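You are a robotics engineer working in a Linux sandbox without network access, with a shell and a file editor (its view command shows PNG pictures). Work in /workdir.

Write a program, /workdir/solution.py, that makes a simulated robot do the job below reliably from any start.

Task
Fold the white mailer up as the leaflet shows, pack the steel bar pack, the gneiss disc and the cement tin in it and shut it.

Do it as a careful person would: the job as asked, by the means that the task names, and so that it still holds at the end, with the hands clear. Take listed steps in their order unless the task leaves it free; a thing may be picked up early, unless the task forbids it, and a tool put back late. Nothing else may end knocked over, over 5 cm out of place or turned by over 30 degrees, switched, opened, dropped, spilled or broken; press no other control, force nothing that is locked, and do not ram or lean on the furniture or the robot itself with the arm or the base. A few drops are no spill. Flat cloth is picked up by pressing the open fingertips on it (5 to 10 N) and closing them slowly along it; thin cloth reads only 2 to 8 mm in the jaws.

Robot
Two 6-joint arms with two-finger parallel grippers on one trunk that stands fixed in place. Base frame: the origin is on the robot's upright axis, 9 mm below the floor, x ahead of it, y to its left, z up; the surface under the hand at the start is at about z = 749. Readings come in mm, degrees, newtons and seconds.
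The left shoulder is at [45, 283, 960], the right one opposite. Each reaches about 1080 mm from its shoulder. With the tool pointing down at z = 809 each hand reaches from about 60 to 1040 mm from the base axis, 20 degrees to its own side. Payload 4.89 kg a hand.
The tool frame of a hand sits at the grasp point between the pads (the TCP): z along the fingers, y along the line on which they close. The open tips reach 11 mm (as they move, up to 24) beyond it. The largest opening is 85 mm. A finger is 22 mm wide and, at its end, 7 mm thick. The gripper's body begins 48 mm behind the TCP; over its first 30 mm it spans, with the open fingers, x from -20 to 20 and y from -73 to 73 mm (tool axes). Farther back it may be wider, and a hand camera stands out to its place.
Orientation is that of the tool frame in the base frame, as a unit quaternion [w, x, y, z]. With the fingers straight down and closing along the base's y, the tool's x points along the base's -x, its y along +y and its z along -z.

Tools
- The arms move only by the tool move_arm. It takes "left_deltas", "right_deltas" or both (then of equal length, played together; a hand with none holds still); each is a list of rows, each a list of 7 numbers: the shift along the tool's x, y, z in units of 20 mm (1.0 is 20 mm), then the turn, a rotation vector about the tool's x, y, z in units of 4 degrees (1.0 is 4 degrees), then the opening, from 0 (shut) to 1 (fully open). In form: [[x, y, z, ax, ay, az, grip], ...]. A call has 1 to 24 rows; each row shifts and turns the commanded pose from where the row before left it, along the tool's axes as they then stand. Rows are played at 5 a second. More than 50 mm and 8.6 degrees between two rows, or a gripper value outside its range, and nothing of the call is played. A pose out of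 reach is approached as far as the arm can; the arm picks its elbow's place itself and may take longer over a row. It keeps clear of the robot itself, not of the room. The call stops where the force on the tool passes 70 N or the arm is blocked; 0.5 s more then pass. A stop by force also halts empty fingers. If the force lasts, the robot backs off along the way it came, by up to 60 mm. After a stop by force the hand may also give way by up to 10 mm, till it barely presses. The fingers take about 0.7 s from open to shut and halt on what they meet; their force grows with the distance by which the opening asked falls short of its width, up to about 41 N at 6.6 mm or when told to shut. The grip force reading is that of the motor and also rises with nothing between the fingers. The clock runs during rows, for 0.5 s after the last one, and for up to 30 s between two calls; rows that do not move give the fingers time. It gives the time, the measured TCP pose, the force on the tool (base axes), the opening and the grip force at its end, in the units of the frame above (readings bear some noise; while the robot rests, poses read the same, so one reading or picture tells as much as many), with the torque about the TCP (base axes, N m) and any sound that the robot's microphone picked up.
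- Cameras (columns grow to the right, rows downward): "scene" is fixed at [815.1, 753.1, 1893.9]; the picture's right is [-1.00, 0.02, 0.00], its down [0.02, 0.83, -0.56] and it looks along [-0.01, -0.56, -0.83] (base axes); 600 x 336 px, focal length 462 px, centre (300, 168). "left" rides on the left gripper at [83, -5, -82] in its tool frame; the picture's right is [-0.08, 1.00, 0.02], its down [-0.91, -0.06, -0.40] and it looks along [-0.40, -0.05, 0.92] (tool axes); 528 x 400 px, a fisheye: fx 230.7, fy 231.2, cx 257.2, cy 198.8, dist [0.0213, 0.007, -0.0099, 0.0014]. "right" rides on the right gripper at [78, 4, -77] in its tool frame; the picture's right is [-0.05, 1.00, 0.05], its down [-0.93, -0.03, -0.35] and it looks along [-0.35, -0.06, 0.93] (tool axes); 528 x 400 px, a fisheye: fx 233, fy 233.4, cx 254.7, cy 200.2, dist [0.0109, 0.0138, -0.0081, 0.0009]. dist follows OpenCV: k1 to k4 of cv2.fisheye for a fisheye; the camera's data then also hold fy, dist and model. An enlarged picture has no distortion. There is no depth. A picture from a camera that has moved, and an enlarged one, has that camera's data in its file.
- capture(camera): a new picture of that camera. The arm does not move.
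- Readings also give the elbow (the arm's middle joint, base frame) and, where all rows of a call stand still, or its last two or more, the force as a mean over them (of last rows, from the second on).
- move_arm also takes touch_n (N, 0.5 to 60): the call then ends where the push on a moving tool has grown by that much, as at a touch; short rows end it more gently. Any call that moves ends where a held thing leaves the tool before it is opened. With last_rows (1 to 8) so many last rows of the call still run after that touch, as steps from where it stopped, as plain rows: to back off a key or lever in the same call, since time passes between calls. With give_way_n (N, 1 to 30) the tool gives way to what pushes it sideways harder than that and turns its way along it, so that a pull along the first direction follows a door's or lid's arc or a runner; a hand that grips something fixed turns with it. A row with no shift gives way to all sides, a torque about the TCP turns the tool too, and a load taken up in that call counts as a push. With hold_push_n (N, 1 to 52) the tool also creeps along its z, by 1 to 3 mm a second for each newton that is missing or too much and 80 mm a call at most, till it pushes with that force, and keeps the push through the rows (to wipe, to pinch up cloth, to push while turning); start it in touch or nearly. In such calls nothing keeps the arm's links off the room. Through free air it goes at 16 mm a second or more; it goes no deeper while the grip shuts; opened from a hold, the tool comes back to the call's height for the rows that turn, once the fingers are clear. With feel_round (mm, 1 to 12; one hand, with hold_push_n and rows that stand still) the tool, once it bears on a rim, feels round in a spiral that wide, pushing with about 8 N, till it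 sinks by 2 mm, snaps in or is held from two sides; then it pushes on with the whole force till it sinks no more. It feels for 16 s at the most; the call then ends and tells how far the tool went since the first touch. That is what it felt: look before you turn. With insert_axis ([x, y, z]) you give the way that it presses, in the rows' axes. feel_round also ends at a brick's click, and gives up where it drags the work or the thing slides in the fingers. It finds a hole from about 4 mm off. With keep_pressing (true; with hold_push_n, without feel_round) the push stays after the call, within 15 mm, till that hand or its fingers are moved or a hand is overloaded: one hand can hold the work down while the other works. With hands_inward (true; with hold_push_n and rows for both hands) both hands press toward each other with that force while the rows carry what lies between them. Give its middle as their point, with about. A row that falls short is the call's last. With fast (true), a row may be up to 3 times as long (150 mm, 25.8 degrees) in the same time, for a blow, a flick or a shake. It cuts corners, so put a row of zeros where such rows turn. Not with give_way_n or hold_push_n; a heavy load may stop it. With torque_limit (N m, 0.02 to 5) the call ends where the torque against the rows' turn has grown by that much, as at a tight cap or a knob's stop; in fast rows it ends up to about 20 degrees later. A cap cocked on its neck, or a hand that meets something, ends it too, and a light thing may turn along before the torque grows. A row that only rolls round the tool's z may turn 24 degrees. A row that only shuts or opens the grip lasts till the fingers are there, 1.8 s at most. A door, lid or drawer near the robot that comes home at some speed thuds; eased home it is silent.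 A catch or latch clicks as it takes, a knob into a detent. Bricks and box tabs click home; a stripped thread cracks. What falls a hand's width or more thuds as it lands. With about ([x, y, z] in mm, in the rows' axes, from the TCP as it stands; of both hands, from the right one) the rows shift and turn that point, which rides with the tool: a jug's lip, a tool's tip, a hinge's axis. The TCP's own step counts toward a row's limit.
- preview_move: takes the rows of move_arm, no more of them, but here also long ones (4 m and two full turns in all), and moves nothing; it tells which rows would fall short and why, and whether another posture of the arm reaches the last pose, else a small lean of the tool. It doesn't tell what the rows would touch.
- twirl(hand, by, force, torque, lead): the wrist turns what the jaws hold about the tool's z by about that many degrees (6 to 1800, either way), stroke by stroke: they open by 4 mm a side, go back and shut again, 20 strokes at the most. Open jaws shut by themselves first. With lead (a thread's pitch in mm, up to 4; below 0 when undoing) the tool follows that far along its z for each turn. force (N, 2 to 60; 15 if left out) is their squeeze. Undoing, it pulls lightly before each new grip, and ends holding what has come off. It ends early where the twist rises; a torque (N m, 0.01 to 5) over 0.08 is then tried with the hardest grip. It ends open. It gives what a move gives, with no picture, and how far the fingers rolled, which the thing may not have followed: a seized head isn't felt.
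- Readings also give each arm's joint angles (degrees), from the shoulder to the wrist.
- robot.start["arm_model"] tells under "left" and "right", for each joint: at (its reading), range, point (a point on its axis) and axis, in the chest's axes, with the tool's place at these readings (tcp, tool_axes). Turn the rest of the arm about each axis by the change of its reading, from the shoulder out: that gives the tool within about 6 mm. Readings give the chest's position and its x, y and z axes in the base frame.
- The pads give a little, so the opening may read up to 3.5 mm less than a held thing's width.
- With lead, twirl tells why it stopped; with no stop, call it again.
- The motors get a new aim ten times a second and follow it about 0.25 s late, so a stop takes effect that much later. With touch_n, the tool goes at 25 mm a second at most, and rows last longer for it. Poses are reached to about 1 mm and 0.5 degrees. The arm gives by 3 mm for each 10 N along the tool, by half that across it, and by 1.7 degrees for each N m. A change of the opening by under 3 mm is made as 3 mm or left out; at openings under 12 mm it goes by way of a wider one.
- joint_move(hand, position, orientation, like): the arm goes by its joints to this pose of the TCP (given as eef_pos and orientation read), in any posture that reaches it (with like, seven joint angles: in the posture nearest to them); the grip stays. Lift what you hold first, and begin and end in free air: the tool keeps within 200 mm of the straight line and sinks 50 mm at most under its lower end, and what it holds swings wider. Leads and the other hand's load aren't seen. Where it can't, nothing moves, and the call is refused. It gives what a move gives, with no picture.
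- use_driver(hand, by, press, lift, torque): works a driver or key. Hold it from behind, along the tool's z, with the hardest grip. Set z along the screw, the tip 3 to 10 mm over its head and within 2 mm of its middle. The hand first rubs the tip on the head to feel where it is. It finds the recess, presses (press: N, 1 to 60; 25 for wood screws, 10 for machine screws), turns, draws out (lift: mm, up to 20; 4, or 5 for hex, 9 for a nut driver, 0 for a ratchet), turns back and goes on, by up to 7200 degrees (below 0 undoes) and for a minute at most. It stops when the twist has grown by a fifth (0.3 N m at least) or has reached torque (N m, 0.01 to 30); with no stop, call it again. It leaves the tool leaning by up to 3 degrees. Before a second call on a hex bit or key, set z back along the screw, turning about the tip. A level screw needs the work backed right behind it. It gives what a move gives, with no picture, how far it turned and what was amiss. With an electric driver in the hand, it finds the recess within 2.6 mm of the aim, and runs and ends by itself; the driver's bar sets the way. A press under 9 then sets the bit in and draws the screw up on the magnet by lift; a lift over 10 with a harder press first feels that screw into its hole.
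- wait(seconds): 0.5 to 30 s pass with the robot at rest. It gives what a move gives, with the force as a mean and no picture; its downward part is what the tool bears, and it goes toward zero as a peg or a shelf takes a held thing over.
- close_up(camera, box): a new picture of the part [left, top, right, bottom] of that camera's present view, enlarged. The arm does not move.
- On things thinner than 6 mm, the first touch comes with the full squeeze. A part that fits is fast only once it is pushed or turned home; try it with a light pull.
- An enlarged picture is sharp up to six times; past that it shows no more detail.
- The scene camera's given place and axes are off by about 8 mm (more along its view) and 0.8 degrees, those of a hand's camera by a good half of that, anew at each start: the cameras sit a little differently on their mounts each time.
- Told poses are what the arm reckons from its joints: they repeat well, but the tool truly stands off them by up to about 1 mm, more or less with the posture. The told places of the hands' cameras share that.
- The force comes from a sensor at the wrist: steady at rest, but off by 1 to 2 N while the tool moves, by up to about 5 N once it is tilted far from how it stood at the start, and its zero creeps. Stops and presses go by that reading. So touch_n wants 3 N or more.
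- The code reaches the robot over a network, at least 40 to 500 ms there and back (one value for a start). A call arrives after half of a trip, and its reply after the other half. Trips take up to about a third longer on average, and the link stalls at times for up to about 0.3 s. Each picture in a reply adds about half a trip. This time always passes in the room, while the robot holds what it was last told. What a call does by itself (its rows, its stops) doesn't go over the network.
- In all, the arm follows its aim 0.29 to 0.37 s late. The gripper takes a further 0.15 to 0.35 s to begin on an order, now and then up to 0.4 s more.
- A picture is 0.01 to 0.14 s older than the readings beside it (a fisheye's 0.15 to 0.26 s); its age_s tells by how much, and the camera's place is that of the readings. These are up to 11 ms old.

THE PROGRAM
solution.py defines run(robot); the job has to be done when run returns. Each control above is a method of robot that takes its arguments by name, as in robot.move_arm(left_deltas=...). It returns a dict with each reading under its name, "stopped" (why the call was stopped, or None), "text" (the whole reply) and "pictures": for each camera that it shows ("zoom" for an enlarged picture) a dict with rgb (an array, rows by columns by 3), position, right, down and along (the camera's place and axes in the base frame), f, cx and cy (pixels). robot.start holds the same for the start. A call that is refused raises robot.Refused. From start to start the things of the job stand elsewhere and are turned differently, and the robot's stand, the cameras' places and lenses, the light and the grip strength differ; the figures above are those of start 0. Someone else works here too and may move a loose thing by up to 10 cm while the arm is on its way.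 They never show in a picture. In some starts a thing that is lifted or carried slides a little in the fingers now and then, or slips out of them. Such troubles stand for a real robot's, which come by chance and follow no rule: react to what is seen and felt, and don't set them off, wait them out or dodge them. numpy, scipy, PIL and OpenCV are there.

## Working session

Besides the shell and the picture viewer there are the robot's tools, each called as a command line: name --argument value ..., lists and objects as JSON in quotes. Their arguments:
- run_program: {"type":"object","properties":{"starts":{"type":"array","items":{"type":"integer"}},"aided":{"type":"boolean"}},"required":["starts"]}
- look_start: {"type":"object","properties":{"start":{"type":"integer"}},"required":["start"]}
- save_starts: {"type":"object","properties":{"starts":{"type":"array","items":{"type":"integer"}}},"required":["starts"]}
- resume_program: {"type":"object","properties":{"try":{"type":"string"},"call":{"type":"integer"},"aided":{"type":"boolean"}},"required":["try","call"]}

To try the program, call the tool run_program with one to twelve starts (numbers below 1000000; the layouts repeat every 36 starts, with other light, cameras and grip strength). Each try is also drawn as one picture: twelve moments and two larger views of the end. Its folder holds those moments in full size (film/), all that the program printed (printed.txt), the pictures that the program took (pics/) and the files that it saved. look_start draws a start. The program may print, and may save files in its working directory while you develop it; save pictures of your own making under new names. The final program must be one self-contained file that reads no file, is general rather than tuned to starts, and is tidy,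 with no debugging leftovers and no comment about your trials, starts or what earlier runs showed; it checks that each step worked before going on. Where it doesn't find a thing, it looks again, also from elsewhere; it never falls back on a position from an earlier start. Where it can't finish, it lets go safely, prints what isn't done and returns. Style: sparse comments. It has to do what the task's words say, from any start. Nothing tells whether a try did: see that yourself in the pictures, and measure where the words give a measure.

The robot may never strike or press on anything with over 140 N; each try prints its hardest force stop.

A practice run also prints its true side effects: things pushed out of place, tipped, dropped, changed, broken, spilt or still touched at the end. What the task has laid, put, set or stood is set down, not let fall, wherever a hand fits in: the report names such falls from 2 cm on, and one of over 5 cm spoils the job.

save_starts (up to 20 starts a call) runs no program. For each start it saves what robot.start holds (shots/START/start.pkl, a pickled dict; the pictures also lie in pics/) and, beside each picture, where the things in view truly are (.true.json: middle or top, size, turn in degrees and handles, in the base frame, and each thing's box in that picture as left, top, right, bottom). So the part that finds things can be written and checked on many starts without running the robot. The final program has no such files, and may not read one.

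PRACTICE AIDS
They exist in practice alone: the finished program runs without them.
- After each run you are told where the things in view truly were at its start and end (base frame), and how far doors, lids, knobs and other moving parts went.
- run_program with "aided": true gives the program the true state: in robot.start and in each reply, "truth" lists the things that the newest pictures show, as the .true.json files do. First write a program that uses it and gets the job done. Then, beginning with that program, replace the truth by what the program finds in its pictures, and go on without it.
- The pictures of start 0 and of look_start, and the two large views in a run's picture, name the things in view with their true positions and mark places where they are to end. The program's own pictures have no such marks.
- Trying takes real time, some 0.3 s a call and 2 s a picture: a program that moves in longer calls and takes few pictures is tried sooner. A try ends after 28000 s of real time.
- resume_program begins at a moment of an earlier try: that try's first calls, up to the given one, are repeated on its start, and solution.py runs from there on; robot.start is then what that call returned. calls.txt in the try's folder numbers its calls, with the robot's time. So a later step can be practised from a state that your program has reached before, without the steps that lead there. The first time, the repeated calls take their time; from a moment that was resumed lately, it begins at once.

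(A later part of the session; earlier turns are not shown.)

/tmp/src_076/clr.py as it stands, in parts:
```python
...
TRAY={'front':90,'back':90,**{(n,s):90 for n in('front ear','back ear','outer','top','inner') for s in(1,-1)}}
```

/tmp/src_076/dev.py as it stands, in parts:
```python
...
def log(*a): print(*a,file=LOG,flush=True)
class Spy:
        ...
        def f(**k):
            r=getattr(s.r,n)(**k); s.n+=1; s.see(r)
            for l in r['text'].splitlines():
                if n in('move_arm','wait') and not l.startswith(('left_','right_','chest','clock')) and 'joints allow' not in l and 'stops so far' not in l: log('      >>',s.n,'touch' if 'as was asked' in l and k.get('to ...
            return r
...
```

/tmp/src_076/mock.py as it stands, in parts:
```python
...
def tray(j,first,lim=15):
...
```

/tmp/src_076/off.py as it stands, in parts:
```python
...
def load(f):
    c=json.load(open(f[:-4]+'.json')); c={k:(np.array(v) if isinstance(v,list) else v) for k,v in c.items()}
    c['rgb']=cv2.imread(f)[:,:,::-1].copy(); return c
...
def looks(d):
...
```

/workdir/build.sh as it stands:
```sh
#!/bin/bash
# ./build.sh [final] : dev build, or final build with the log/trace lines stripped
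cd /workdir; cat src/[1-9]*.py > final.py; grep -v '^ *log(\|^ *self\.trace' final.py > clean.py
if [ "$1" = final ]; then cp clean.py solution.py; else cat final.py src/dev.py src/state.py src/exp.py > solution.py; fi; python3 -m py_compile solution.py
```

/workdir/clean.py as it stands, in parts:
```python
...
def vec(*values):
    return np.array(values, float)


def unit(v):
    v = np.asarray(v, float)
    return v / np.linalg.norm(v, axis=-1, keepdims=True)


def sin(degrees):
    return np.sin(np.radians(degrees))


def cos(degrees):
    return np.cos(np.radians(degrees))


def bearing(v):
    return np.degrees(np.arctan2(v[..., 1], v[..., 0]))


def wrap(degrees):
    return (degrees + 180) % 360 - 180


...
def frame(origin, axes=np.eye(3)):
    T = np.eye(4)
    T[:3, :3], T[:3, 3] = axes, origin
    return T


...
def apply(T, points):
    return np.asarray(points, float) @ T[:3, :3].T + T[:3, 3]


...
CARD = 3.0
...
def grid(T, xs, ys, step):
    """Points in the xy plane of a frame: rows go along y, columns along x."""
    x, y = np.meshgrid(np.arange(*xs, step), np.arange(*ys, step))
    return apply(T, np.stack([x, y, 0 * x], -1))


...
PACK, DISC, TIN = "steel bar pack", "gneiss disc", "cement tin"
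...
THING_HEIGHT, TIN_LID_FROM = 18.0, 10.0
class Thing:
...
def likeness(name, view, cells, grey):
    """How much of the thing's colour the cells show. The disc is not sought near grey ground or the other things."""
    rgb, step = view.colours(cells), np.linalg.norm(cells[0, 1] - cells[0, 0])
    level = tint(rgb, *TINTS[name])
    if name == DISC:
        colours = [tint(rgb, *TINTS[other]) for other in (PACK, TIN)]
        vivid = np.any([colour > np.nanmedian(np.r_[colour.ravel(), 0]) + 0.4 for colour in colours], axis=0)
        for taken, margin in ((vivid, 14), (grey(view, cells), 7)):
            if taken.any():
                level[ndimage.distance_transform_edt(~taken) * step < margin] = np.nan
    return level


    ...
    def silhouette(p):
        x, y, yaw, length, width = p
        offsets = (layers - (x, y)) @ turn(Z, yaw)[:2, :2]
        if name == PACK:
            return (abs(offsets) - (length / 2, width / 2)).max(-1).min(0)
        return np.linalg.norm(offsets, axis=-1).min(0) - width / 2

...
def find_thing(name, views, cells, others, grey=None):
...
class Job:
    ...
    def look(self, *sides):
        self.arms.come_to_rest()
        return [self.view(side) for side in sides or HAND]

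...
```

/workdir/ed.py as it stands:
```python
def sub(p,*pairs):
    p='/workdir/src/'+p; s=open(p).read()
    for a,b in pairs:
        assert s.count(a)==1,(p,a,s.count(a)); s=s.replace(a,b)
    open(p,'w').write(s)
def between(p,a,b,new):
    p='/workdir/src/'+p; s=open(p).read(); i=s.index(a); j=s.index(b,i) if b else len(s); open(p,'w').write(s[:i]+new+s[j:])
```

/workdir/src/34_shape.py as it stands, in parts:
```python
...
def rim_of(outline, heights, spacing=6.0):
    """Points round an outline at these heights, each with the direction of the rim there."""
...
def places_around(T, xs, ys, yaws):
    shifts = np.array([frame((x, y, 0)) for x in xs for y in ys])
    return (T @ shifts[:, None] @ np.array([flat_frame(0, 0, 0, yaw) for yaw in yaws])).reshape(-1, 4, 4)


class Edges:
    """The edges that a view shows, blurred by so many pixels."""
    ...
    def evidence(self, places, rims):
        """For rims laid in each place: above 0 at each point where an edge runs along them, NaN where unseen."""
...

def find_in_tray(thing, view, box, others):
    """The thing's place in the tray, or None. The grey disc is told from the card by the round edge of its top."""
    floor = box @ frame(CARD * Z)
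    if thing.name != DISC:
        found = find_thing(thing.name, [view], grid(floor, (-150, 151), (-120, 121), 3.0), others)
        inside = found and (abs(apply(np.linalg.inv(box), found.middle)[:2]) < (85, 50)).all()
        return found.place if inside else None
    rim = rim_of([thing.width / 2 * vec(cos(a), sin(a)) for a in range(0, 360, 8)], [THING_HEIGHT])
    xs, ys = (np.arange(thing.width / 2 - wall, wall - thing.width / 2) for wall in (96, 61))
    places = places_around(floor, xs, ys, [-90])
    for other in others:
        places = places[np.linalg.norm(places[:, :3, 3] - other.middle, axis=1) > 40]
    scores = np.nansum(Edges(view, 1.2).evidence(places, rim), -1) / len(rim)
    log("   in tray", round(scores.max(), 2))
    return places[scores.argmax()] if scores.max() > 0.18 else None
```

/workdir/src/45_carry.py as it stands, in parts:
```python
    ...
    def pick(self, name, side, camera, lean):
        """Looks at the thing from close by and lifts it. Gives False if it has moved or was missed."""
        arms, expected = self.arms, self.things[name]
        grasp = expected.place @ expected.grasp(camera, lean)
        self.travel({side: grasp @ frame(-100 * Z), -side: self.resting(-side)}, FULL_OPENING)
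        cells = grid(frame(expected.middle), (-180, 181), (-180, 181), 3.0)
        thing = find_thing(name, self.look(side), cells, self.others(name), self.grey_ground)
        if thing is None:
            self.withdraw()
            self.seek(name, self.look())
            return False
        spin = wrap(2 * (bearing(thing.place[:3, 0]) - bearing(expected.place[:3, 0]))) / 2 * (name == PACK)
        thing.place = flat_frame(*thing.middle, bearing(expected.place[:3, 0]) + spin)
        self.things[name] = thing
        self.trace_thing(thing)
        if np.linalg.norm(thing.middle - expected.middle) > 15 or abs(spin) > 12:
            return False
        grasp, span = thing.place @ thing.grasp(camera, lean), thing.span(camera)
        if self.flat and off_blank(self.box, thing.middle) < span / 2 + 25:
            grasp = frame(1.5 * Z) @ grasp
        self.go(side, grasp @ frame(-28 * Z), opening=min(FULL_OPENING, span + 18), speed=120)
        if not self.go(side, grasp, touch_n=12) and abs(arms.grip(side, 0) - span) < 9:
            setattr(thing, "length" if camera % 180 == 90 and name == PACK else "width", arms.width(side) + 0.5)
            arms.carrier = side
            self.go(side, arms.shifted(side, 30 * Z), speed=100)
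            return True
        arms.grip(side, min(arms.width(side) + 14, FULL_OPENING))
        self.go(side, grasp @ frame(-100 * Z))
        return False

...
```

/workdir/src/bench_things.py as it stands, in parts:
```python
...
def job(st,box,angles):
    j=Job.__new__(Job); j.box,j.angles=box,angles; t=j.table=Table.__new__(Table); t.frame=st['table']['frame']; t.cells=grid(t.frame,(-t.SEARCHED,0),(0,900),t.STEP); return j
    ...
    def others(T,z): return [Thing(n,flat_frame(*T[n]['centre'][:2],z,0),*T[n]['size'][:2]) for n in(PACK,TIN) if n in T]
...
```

View /workdir/pics/m.png

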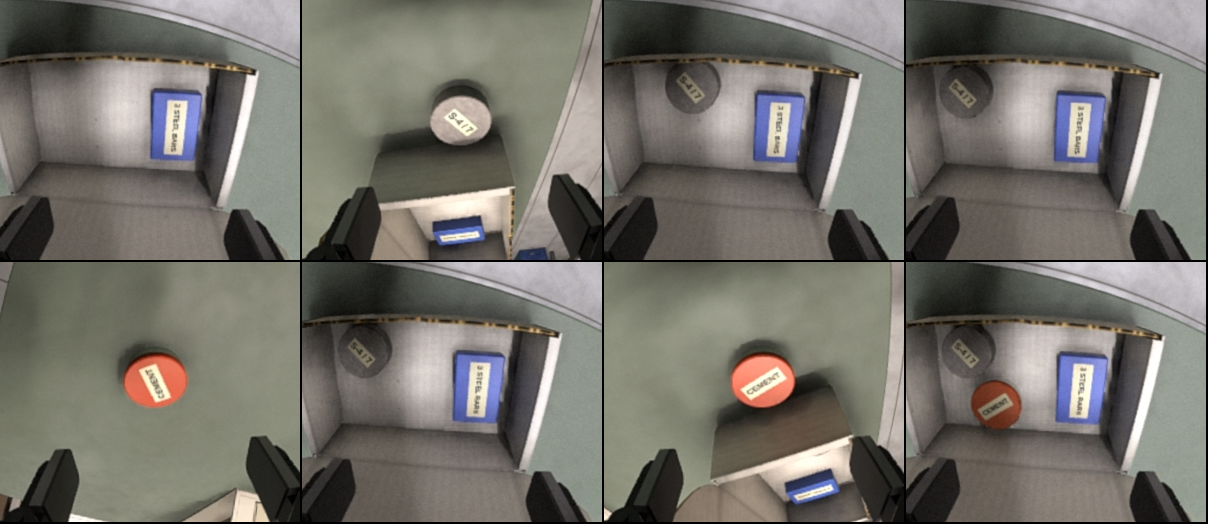

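```bash
cd /workdir; python3 - <<'E'
import sys; sys.path.insert(0,'/workdir')
from ed import *
between('34_shape.py','def find_in_tray(',None,'''def round_top(edges, places, width):
    """How well the edges show a round top of this width in the best of the places, and that place."""
    rim = rim_of([width / 2 * vec(cos(a), sin(a)) for a in range(0, 360, 8)], [THING_HEIGHT])
    scores = np.nansum(edges.evidence(places, rim), -1) / len(rim)
    return scores.max(), places[scores.argmax()], width


def centre_disc(disc, view):
    """Centres the disc on the edge of its top, as its shadow blurs its silhouette."""
    edges, places = Edges(view, 1.2), places_around(disc.place, range(-14, 15), range(-14, 15), [0])
    score, place, width = max((round_top(edges, places, width) for width in range(46, 63)), key=lambda fit: fit[0])
    log("   top", round(score, 2))
    if score > 0.5:
        disc.place, disc.length, disc.width = place, width, width


def find_in_tray(thing, view, box, others):
    """The thing's place in the tray, or None. The grey disc is told from the card by the round edge of its top."""
    floor = box @ frame(CARD * Z)
    if thing.name != DISC:
        found = find_thing(thing.name, [view], grid(floor, (-150, 151), (-120, 121), 3.0), others)
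        inside = found and (abs(apply(np.linalg.inv(box), found.middle)[:2]) < (85, 50)).all()
        return found.place if inside else None
    xs, ys = (np.arange(thing.width / 2 - wall, wall - thing.width / 2) for wall in (96, 61))
    places = places_around(floor, xs, ys, [-90])
    for other in others:
        places = places[np.linalg.norm(places[:, :3, 3] - other.middle, axis=1) > 40]
    score, place, _ = round_top(Edges(view, 1.2), places, thing.width)
    log("   in tray", round(score, 2))
    return place if score > 0.18 else None
''')
sub('34_shape.py',('in the best of the places, and that place."""','in the best of the places; that place; the width."""'))
sub('45_carry.py',('''        thing = find_thing(name, self.look(side), cells, self.others(name), self.grey_ground)
''','''        view, = self.look(side)
        thing = find_thing(name, [view], cells, self.others(name), self.grey_ground)
'''),('''        spin = wrap(2 * (bearing(thing.place''','''        if name == DISC:
            centre_disc(thing, view)
        spin = wrap(2 * (bearing(thing.place'''))
E
./build.sh final; cat > src/bench_top.py <<'E'
from bench_things import *
def one(d):
    st=pickle.load(open(f'/workdir/runs/{d}/state_1.pkl','rb')); L=looks(d); out=[]; flat=True; z=st['box'][2,3]; sc=[]; tray=[]
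    final.log=lambda *a:sc.append(a[1]) if 'top' in a[0] else 0
    for l in L:
        flat&=l['tag']!='inspect'; T=l['T']
        if DISC not in T: continue
        m=vec(*T[DISC]['centre'][:2],z)
        if l['tag']=='pick' and np.linalg.norm(apply(l['views'][0][3],(0,0,110))-m)<110:
            j=job(st,l['box'],{} if flat else TRAY); t=find_thing(DISC,l['V'],grid(frame(m),(-180,181),(-180,181),3.),[],j.grey_ground)
            if t:
                x=l['views'][0][3][:2,0]; x=unit(x); e=(t.middle-m)[:2]@x; centre_disc(t,l['V'][0]); out.append((d,l['n'],e,(t.middle-m)[:2]@x,np.linalg.norm(t.middle-m),t.width-T[DISC]['size'][0],sc[-1]))
        if l['tag']=='look_in':
            p=apply(np.linalg.inv(l['true']),m)
            if abs(p[0])<100: tray.append((p[1],T[DISC]['size'][0]))
    return out,(d,tray[0][0],tray[-1][0]-tray[-1][1]/2,tray[-1][1],L[-1]['T']['white mailer lid']['now']) if tray else None
D=[f.split('/')[3] for f in sorted(glob.glob('/workdir/runs/0[567]*/state_1.pkl'))]
with Pool(2) as p: O=p.map(one,D,1)
R=[r for o,_ in O for r in o]; e=np.array([r[2:] for r in R]); np.set_printoptions(suppress=True); print(len(e),'before along, after along, after dist, width err, score\n',np.percentile(e,[0,5,50,95,100],axis=0).round(2))
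for r in R:
    if r[4]>3.2 or abs(r[2])>6: print(*r[:2],np.round(r[2:],1))
T=sorted((t for _,t in O if t),key=lambda t:t[2]); print('set y',np.percentile([t[1] for t in T],[0,5,50,95,100]).round(1))
for t in T[:9]: print(t[0],np.round(t[1:],1))
E
cd src; python3 bench_top.py
```

```text
multiprocessing.pool.RemoteTraceback: 
"""
Traceback (most recent call last):
  File "/workdir/src/bench_top.py", line 16, in one
    return out,(d,tray[0][0],tray[-1][0]-tray[-1][1]/2,tray[-1][1],L[-1]['T']['white mailer lid']['now']) if tray else None
                                                                   ~~~~~~~~~~^^^^^^^^^^^^^^^^^^^^
KeyError: 'white mailer lid'
"""

The above exception was the direct cause of the following exception:

Traceback (most recent call last):
  File "/workdir/src/bench_top.py", line 18, in <module>
    with Pool(2) as p: O=p.map(one,D,1)
                         ~~~~~^^^^^^^^^
KeyError: 'white mailer lid'
```

```bash
cd /workdir/src && sed -i "s/L\[-1\]\['T'\]\['white mailer lid'\]\['now'\]/L[-1]['T'].get('white mailer lid',{}).get('now',-1)/" bench_top.py && python3 bench_top.py 2>&1 | tail -40
```

```text
121 before along, after along, after dist, width err, score
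 [[-11.71  -3.93   0.22  -3.     0.63]
 [ -4.73  -2.52   0.44  -2.     0.74]
 [ -2.49  -1.01   1.71  -1.     0.91]
 [  0.03   0.97   3.24   0.     1.14]
 [  0.71   2.35   4.51   0.     1.52]]
052_start97 277 [-5.  -2.   3.2 -1.   1.1]
066_start238 35 [-5.9 -3.9  4.5  0.   0.8]
066_start241 35 [-4.  -3.   3.3  0.   1. ]
069_start258 35 [-4.6 -3.6  4.  -1.   0.9]
077_start313 52 [-4.3 -3.3  3.5  0.   1.1]
077_start313 67 [-4.3 -3.3  3.4 -1.   1.1]
077_start313 372 [-11.7  -0.5   4.4   0.    1.4]
077_start314 304 [-7.2 -0.8  1.8 -1.   1.5]
set y [-33.1 -23.5 -20.4 -17.5 377.9]
050_start80 [-18.1 -57.2  56.   -1. ]
077_start313 [-33.1 -53.9  50.   -1. ]
066_start249 [-20.7 -53.2  57.   -1. ]
052_start103 [-19.3 -52.7  57.   -1. ]
069_start261 [-20.4 -52.7  57.   -1. ]
066_start247 [-20.1 -52.3  57.   -1. ]
052_start98 [-23.2 -51.8  57.   -1. ]
069_start258 [-23.5 -51.7  55.   -1. ]
069_start259 [377.9 -51.6  53.   -1. ]
```

```bash
cd /workdir && ls src && wc -l src/*.py solution.py
```

```text
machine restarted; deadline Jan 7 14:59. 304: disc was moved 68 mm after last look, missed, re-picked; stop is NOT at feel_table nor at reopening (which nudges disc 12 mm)
run 075 (aided rerun of 304, good_071+src/spy.py): FAILED - disc slipped twice, 2nd fell 7 cm beside tray (reported as drop), then not found
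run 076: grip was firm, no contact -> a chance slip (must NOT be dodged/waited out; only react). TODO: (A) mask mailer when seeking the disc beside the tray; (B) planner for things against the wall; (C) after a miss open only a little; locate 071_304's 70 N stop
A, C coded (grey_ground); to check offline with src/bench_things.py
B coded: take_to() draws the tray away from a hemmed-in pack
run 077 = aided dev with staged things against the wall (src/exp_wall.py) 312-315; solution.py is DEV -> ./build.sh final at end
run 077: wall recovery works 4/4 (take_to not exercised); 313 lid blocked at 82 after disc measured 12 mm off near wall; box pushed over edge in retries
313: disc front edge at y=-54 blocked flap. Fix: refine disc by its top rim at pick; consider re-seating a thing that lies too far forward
10_geom.py
20_arms.py
30_eyes.py
32_table.py
34_shape.py
38_slide.py
39_poses.py
40_job.py
45_carry.py
50_fold.py
60_pack.py
70_lid.py
80_run.py
bench.py
bench_show.py
bench_things.py
bench_top.py
bench_wall.py
clr.py
dev.py
e1.py
exp.py
exp_full.py
exp_stress.py
exp_wall.py
fit_test.py
lib0.py
mock.py
mock_fold.py
mock_plan.py
mock_rec.py
off.py
play.py
spy.py
state.py
   120 src/10_geom.py
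   209 src/20_arms.py
   172 src/30_eyes.py
   197 src/32_table.py
   169 src/34_shape.py
    82 src/38_slide.py
   143 src/39_poses.py
   260 src/40_job.py
   147 src/45_carry.py
   190 src/50_fold.py
    97 src/60_pack.py
    91 src/70_lid.py
   126 src/80_run.py
    30 src/bench.py
    17 src/bench_show.py
    35 src/bench_things.py
    23 src/bench_top.py
    26 src/bench_wall.py
    67 src/clr.py
    90 src/dev.py
    32 src/e1.py
    27 src/exp.py
    15 src/exp_full.py
    22 src/exp_stress.py
    12 src/exp_wall.py
    15 src/fit_test.py
    64 src/lib0.py
   111 src/mock.py
     7 src/mock_fold.py
     9 src/mock_plan.py
     8 src/mock_rec.py
    46 src/off.py
    13 src/play.py
    10 src/spy.py
     1 src/state.py
  1950 solution.py
  4633 total
```

```bash
cd /workdir && cat src/45_carry.py src/60_pack.py src/70_lid.py
```

```text
    # ------------------------------------------------------------ carrying things

    def grasp_merit(self, side, thing, place, camera, lean, later=False):
        """Above 0 where the arm reaches this grasp of the thing at that place and the fingers have room."""
        pose = place @ thing.grasp(camera, lean)
        room = joint_room(side, np.array([pose, pose @ frame(-100 * Z), frame(30 * Z) @ pose])).min()
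        reach = thing.span(camera) / 2 + 16
        fingers = apply(pose, [(0, -reach, 15), (0, reach, 15)])
        gaps = [np.linalg.norm(fingers - other.middle, axis=1).min() - other.length / 2 - 12
                for other in self.others(thing.name)]
        merit = min(room, 20, 300 - side * place[1, 3], *gaps)
        if later or not self.flat:
            box = self.tray_place() if self.flat else self.box
            way = np.linspace(frame(30 * Z) @ pose, beside_tray(side, box, frame(30 * Z) @ pose), 7)
            merit = min(merit, off_tray(side, box, np.array([pose, pose @ frame(-100 * Z), *way])) - 7)
        elif merit > 0 and off_blank(self.box, fingers).min() < 14:
            merit /= 4
        awkward = abs(lean) / 30 + abs(lean_and_roll(pose)[2]) / 120 + (thing.span(camera) - thing.width) / 10
        return merit / (1 + awkward)

    def side_of(self, point):
        return 1 if apply(np.linalg.inv(self.tray_place()), point)[0] > 0 else -1

    def grasps(self, thing, sides, leans):
        """The hand, the camera's bearing and the lean of each possible grasp, the best first."""
        lengthwise = thing.length < 75 and len(leans) > 1
        cameras = range(0, 360, 15 if thing.name != PACK else 90 if lengthwise else 180)
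        nearer = self.side_of(thing.middle)
        options = [(side == nearer, self.grasp_merit(side, thing, thing.place, camera, lean), side, camera, lean)
                   for side in sides for camera in cameras for lean in leans]
        return [option[2:] for option in sorted(options, reverse=True) if option[1] > 0]

    def parking_options(self, thing):
        spots = self.free_spots(thing)
        for leans in ((0, 15, -15), (24, -28), (-40, -40)):
            for hand in (self.side_of(thing.middle), -self.side_of(thing.middle)):
                near = spots[np.linalg.norm(spots[:, :2] - (60, -420 * hand), axis=1) < 800 + 5 * abs(leans[1])][:50]
                for side, camera, lean in self.grasps(thing, [hand], leans)[:10]:
                    roll = lean_and_roll(thing.place @ thing.grasp(camera, lean))[2]
                    for spot, spin in itertools.product(near, (0, 25, -25, 50, -50, 75, -75)):
                        place = flat_frame(*spot, bearing(thing.place[:3, 0]) + spin)
                        if abs(roll + spin) < 175 and self.grasp_merit(side, thing, place, camera, lean) > 0:
                            yield side, camera, lean, place

    def ready_for_packing(self, thing, place):
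        side, cameras = self.side_of(place[:3, 3]), range(0, 360, 180 if thing.name == PACK else 45)
        return max(self.grasp_merit(side, thing, place, camera, PACKING_LEAN, later=True) for camera in cameras) > 3

    def parking_plan(self, thing):
        """A hand, a grasp and a free place; if there is one, a place from which the thing can be taken for packing."""
        first = None
        for option in itertools.islice(self.parking_options(thing), 400):
            if self.ready_for_packing(thing, option[-1]):
                return option
            first = first or option
        if first is None:
            raise Failed(f"there is no way to move the {thing.name} aside")
        return first

    def way_to(self, side, goal):
        """A path that keeps the hand and its camera clear of the upright lid."""
        ends = (self.arms.aim[side], goal)
        x, y, _ = self.local([pose[:3, 3] for pose in ends]).T
        if self.flat or y.max() < 0 or (y.min() > 170 and abs(x[1] - x[0]) < 60):
            return [goal]
        return [within_reach(side, beside_tray(side, self.box, pose)) for pose in ends] + [goal]

    def travel(self, goals, opening):
        self.arms.move({side: self.way_to(side, goal) for side, goal in goals.items()}, opening=opening, rest=1)

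    def pick(self, name, side, camera, lean):
        """Looks at the thing from close by and lifts it. Gives False if it has moved or was missed."""
        arms, expected = self.arms, self.things[name]
        grasp = expected.place @ expected.grasp(camera, lean)
        self.travel({side: grasp @ frame(-100 * Z), -side: self.resting(-side)}, FULL_OPENING)
        cells = grid(frame(expected.middle), (-180, 181), (-180, 181), 3.0)
        view, = self.look(side)
        thing = find_thing(name, [view], cells, self.others(name), self.grey_ground)
        if thing is None:
            self.withdraw()
            self.seek(name, self.look())
            return False
        if name == DISC:
            centre_disc(thing, view)
        spin = wrap(2 * (bearing(thing.place[:3, 0]) - bearing(expected.place[:3, 0]))) / 2 * (name == PACK)
        thing.place = flat_frame(*thing.middle, bearing(expected.place[:3, 0]) + spin)
        self.things[name] = thing
        self.trace_thing(thing)
        if np.linalg.norm(thing.middle - expected.middle) > 15 or abs(spin) > 12:
            return False
        grasp, span = thing.place @ thing.grasp(camera, lean), thing.span(camera)
        if self.flat and off_blank(self.box, thing.middle) < span / 2 + 25:
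            grasp = frame(1.5 * Z) @ grasp
        self.go(side, grasp @ frame(-28 * Z), opening=min(FULL_OPENING, span + 18), speed=120)
        if not self.go(side, grasp, touch_n=12) and abs(arms.grip(side, 0) - span) < 9:
            setattr(thing, "length" if camera % 180 == 90 and name == PACK else "width", arms.width(side) + 0.5)
            arms.carrier = side
            self.go(side, arms.shifted(side, 30 * Z), speed=100)
            return True
        arms.grip(side, min(arms.width(side) + 14, FULL_OPENING))
        self.go(side, grasp @ frame(-100 * Z))
        return False

    def set_down(self, side, pose, room):
        arms = self.arms
        self.go(side, frame(8 * Z) @ pose, speed=100)
        if arms.width(side) < 30:
            raise Failed("a thing slipped from the fingers")
        self.go(side, frame(-4 * Z) @ pose, speed=12, touch_n=8)
        self.trace("set down")
        arms.carrier = None
        arms.grip(side, min(FULL_OPENING, arms.width(side) + room))

    def recover(self, name):
        """Finds a thing again that has slipped from the fingers or had to be let go."""
        side = min(HAND, key=lambda s: self.arms.tip(s)[2])
        over_tray = not self.flat and abs(self.local(self.arms.tip(side))[:2]).max() < 135
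        self.back_off()
        if over_tray:
            self.inspect()
            if self.look_in(self.things[name]):
                return
            self.withdraw()
        else:
            self.arms.grip(side, FULL_OPENING)
        self.seek(name, self.look())

    def resting(self, side):
        return hand_pose((420, -side * 580, self.box[2, 3] + 250), camera=180) if self.flat else self.aside(side)

    def withdraw(self):
        self.travel({side: self.lookout(side) for side in HAND}, 0)

    def park(self, name):
        side, camera, lean, place = self.parking_plan(self.things[name])
        log("   park", name, side, camera, lean, self.table.local(place[:3, 3]))
        try:
            if self.pick(name, side, camera, lean):
                pose = place @ self.things[name].grasp(camera, lean)
                self.go(side, *self.way_to(side, frame(30 * Z) @ pose))
                self.set_down(side, pose, 18)
                self.things[name].place = place
                self.go(side, pose @ frame(-100 * Z))
        except Failed:
            log("!! failed:", sys.exc_info()[1])
            self.recover(name)

    # ------------------------------------------------------------ packing

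    def berth(self, thing):
        """Where in the tray a thing goes, clear of the wings, the flap and the fingers that bring the next."""
        half = thing.width / 2
        if thing.name == PACK:
            return vec(half - 80, 4)
        if thing.name == DISC:
            return vec(80 - half, -21)
        pack, disc = self.things[PACK], self.things[DISC]
        (x, y), apart = self.local(disc.middle)[:2], disc.width / 2 + half + 2
        least = self.local(pack.middle)[0] + pack.width / 2 + 18 + half
        most = x - np.sqrt(max(apart ** 2 - (28 - y) ** 2, 0))
        return vec(np.clip((least + most) / 2, 12, 28), 28)

    def in_tray(self, thing):
        return not self.flat and (abs(self.local(thing.middle)[:2]) < (SIDE_X, HALF_DEPTH)).all()

    def look_in(self, thing):
        """Looks down into the tray with the left hand. Tells whether the thing lies in it."""
        self.travel({-1: self.at((-30, 0, 130), (0, -5)), 1: self.aside(1)}, FULL_OPENING)
        view, = self.look(-1)
        self.locate([view], [self.angles])
        place = find_in_tray(thing, view, self.box, self.others(thing.name))
        if place is not None:
            thing.place = place
        self.trace("looked in")
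        self.trace_thing(thing)
        return place is not None

    def shove(self, thing):
        """The left hand's shut fingers push a thing sideways to its berth, while the right hand holds the mailer."""
        start, goal = self.local(thing.middle)[:2], self.berth(thing)
        spin = 0 if thing.name == PACK else np.clip(bearing(goal - start), -25, 12)
        way = np.sign(goal[0]) * vec(cos(spin), sin(spin))
        end = start + way * (goal[0] - start[0]) / way[0]

        def pusher(middle, gap, z):
            x, y = np.clip(middle - way * (thing.width / 2 + 13 + gap), (-74, -40), (74, 28))
            return self.box @ tray_pose(x, y, z, spin)
        self.pinch_flap(1)
        self.go(-1, pusher(start, 3, 85), pusher(start, 3, 30), opening=0)
        touched = self.go(-1, pusher(start, 3, 9), touch_n=8)
        self.trace("down")
        # In a narrow gap only the slim ends of the fingers get in.
        height = self.local(self.arms.tip(-1))[2] + 1.5 if touched else 9
        if height < CARD + THING_HEIGHT - 2:
            self.go(-1, pusher(start, 3, height), pusher(end, 0, height), speed=50)
            self.trace("pushed")
        self.go(-1, self.nudged(-1, *-4 * way, 0), self.nudged(-1, *-4 * way, 75))
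        self.leave_flap(1)

    def stow(self, thing):
        """Shoves a thing aside until it leaves room for the next. Gives False if it is not in the tray."""
        for leeway in (3, 4, 6, 9):
            if not self.look_in(thing):
                return False
            goal = self.berth(thing)[0]
            if thing.name == TIN or np.sign(goal) * (goal - self.local(thing.middle)[0]) < leeway:
                return True
            self.shove(thing)
        return self.look_in(thing)

    def put_in(self, thing, side):
        x, y = (side * 27, 4) if thing.name == PACK else (27, -19) if thing.name == DISC else self.berth(thing)

        def over(x, y, z):
            return self.box @ flat_frame(x, y, z, -90) @ thing.grasp(0, PACKING_LEAN)
        approach = self.way_to(side, over(side * 250, -10, 30))
        self.go(side, *approach, over(side * 175, -10, 78), over(x, -10, 78), over(x, y, 55))
        self.set_down(side, over(x, y, CARD), 8)
        thing.place = self.box @ flat_frame(x, y, CARD, -90)
        self.go(side, over(x, y, 30), speed=100)
        self.go(side, self.box @ tray_pose(side * 25, -10, 100), *[self.aside(1)] * (side > 0))

    def pack(self, name):
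        for _ in range(10):
            thing, side = self.things[name], self.side_of(self.things[name].middle)
            try:
                if self.in_tray(thing):
                    if self.stow(thing):
                        return self.inspect()
                    raise Failed(f"the {name} is not in the tray")
                self.fetch()
                grasps = self.grasps(thing, [side], [PACKING_LEAN])
                if not grasps:
                    hemmed_in = self.clearance(thing.middle) < 40 and not any(self.parking_options(thing))
                    if hemmed_in:
                        self.take_to(self.tray_place() @ frame(-side * 85 * X))
                    self.park(name)
                elif self.pick(name, *grasps[0]):
                    self.put_in(self.things[name], side)
            except Failed:
                log("!! failed:", sys.exc_info()[1])
                self.recover(name)
        raise Failed(f"the {name} could not be packed")

    # ------------------------------------------------------------ the lid

    def above(self, side):
        return self.at((side * 200, -10, 260), (side * 20, -5), outward(side))

    def pinch_flap(self, side, back=90):
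        pose = self.box @ flap_pose(side, 0, self.angles["back"] + 0.7 * self.angles["lid"])
        self.go(side, self.above(side), pose @ frame(-55 * Z), pose, opening=45)
        self.go(side, pose, opening=16, rest=2)
        self.pinch(side, self.box @ flap_pose(side, 0, back))
        self.trace("flap held")

    def leave_flap(self, side):
        self.arms.grip(side, 40)
        self.go(side, self.arms.aim[side] @ frame(-55 * Z), self.above(side))

    def fold_wing(self, side):
        def sweep(angle, r=42):
            return self.box @ wing_pose(side, angle, r)
        farthest = 164 if self.angles["wing", side] < 45 else 176
        self.pinch_flap(-side)
        self.go(side, frame(60 * Z) @ sweep(20, 110), sweep(-14, 85), sweep(-22), opening=0)
        self.go(side, *map(sweep, np.linspace(-10, farthest, 12)), speed=90)
        self.trace("wing")
        self.arms.wait(6)
        self.go(side, sweep(140), sweep(100), sweep(70, 55), sweep(50, 110))
        self.leave_flap(-side)

    def hold_rim(self):
        """The left hand presses on the left wall with spread fingers, so that the tray neither slides nor turns."""
        def fingers(x, z):
            return self.at((-x, 0, z), (-28, 0), outward(-1), FULL_OPENING, (-4, 0))
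        self.go(-1, fingers(165, 106), fingers(105, 78), fingers(105, 69), opening=FULL_OPENING)
        self.arms.press(-1, 25)
        self.trace("rim held")

    def leave_rim(self):
        self.arms.let_up(-1)
        self.go(-1, self.nudged(-1, -60, 0, 30))

    def fold_flap(self):
        self.pinch_flap(1)
        self.hold_rim()
        self.go(1, *[self.box @ flap_pose(1, a) for a in np.linspace(10, 88, 8)])
        self.trace("flap")
        self.arms.wait(4)
        self.go(1, *[self.box @ flap_pose(1, a) for a in (75, 62, 50)])
        self.leave_flap(1)
        self.leave_rim()

    def crease_lid(self):
        """Bends the lid down once with the flap outside, after which it stays half shut."""
        def push(angle, gap=0):
            return self.box @ lid_pose(angle, gap)
        self.hold_rim()
        self.go(1, self.at((190, 100, 215), (10, 5), 0), frame(25 * Z) @ push(0, 25), push(0, 10), opening=0)
        self.go(1, push(10), push(25), speed=80)
        if self.go(1, push(35), push(45), push(55), touch_n=8):
            raise Failed("the lid has caught on something")
        self.go(1, push(65), push(75), push(84), speed=80)
        self.trace("lid 84")
        self.arms.wait(4)
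        self.go(1, push(70), push(55), push(40), frame(35 * Z) @ push(40), self.above(1))
        self.leave_rim()

    def shut_lid(self):
        """Curls the flap in behind the front wall with one finger, and presses the lid home with the other."""
        def rear_finger(y, z):
            return self.at((15, y, z), (0, 0), 0, STRADDLE, (0, -STRADDLE / 2))
        self.hold_rim()
        tucked = self.angles["lid"] > 70
        if tucked:
            self.go(1, self.above(1), rear_finger(0, 130), opening=STRADDLE)
        else:
            start = self.box @ tuck_pose(self.angles["lid"] - 2, self.angles["flap"], 49)
            self.go(1, self.above(1), frame(45 * Z) @ start, opening=STRADDLE)
            self.go(1, start, speed=100)
            self.trace("straddle")
            for stage in ((56, 66, 49), (55, 82, 48), (53, 98, 47), (53, 116, 46), (62, 116, 43), (68, 111, 39)):
                self.go(1, self.box @ tuck_pose(*stage), speed=40)
                self.trace("tuck %d %d" % stage[:2])
        self.go(1, rear_finger(0, 74), speed=40)
        self.trace("over")
        self.go(1, rear_finger(-35, 69), speed=40)
        self.trace("near")
        self.go(1, rear_finger(-40, 54), speed=10, touch_n=15 if tucked else 7)
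        self.trace("home")
        self.arms.wait(5)
        self.go(1, self.nudged(1, 0, 0, 100))
        self.leave_rim()
```

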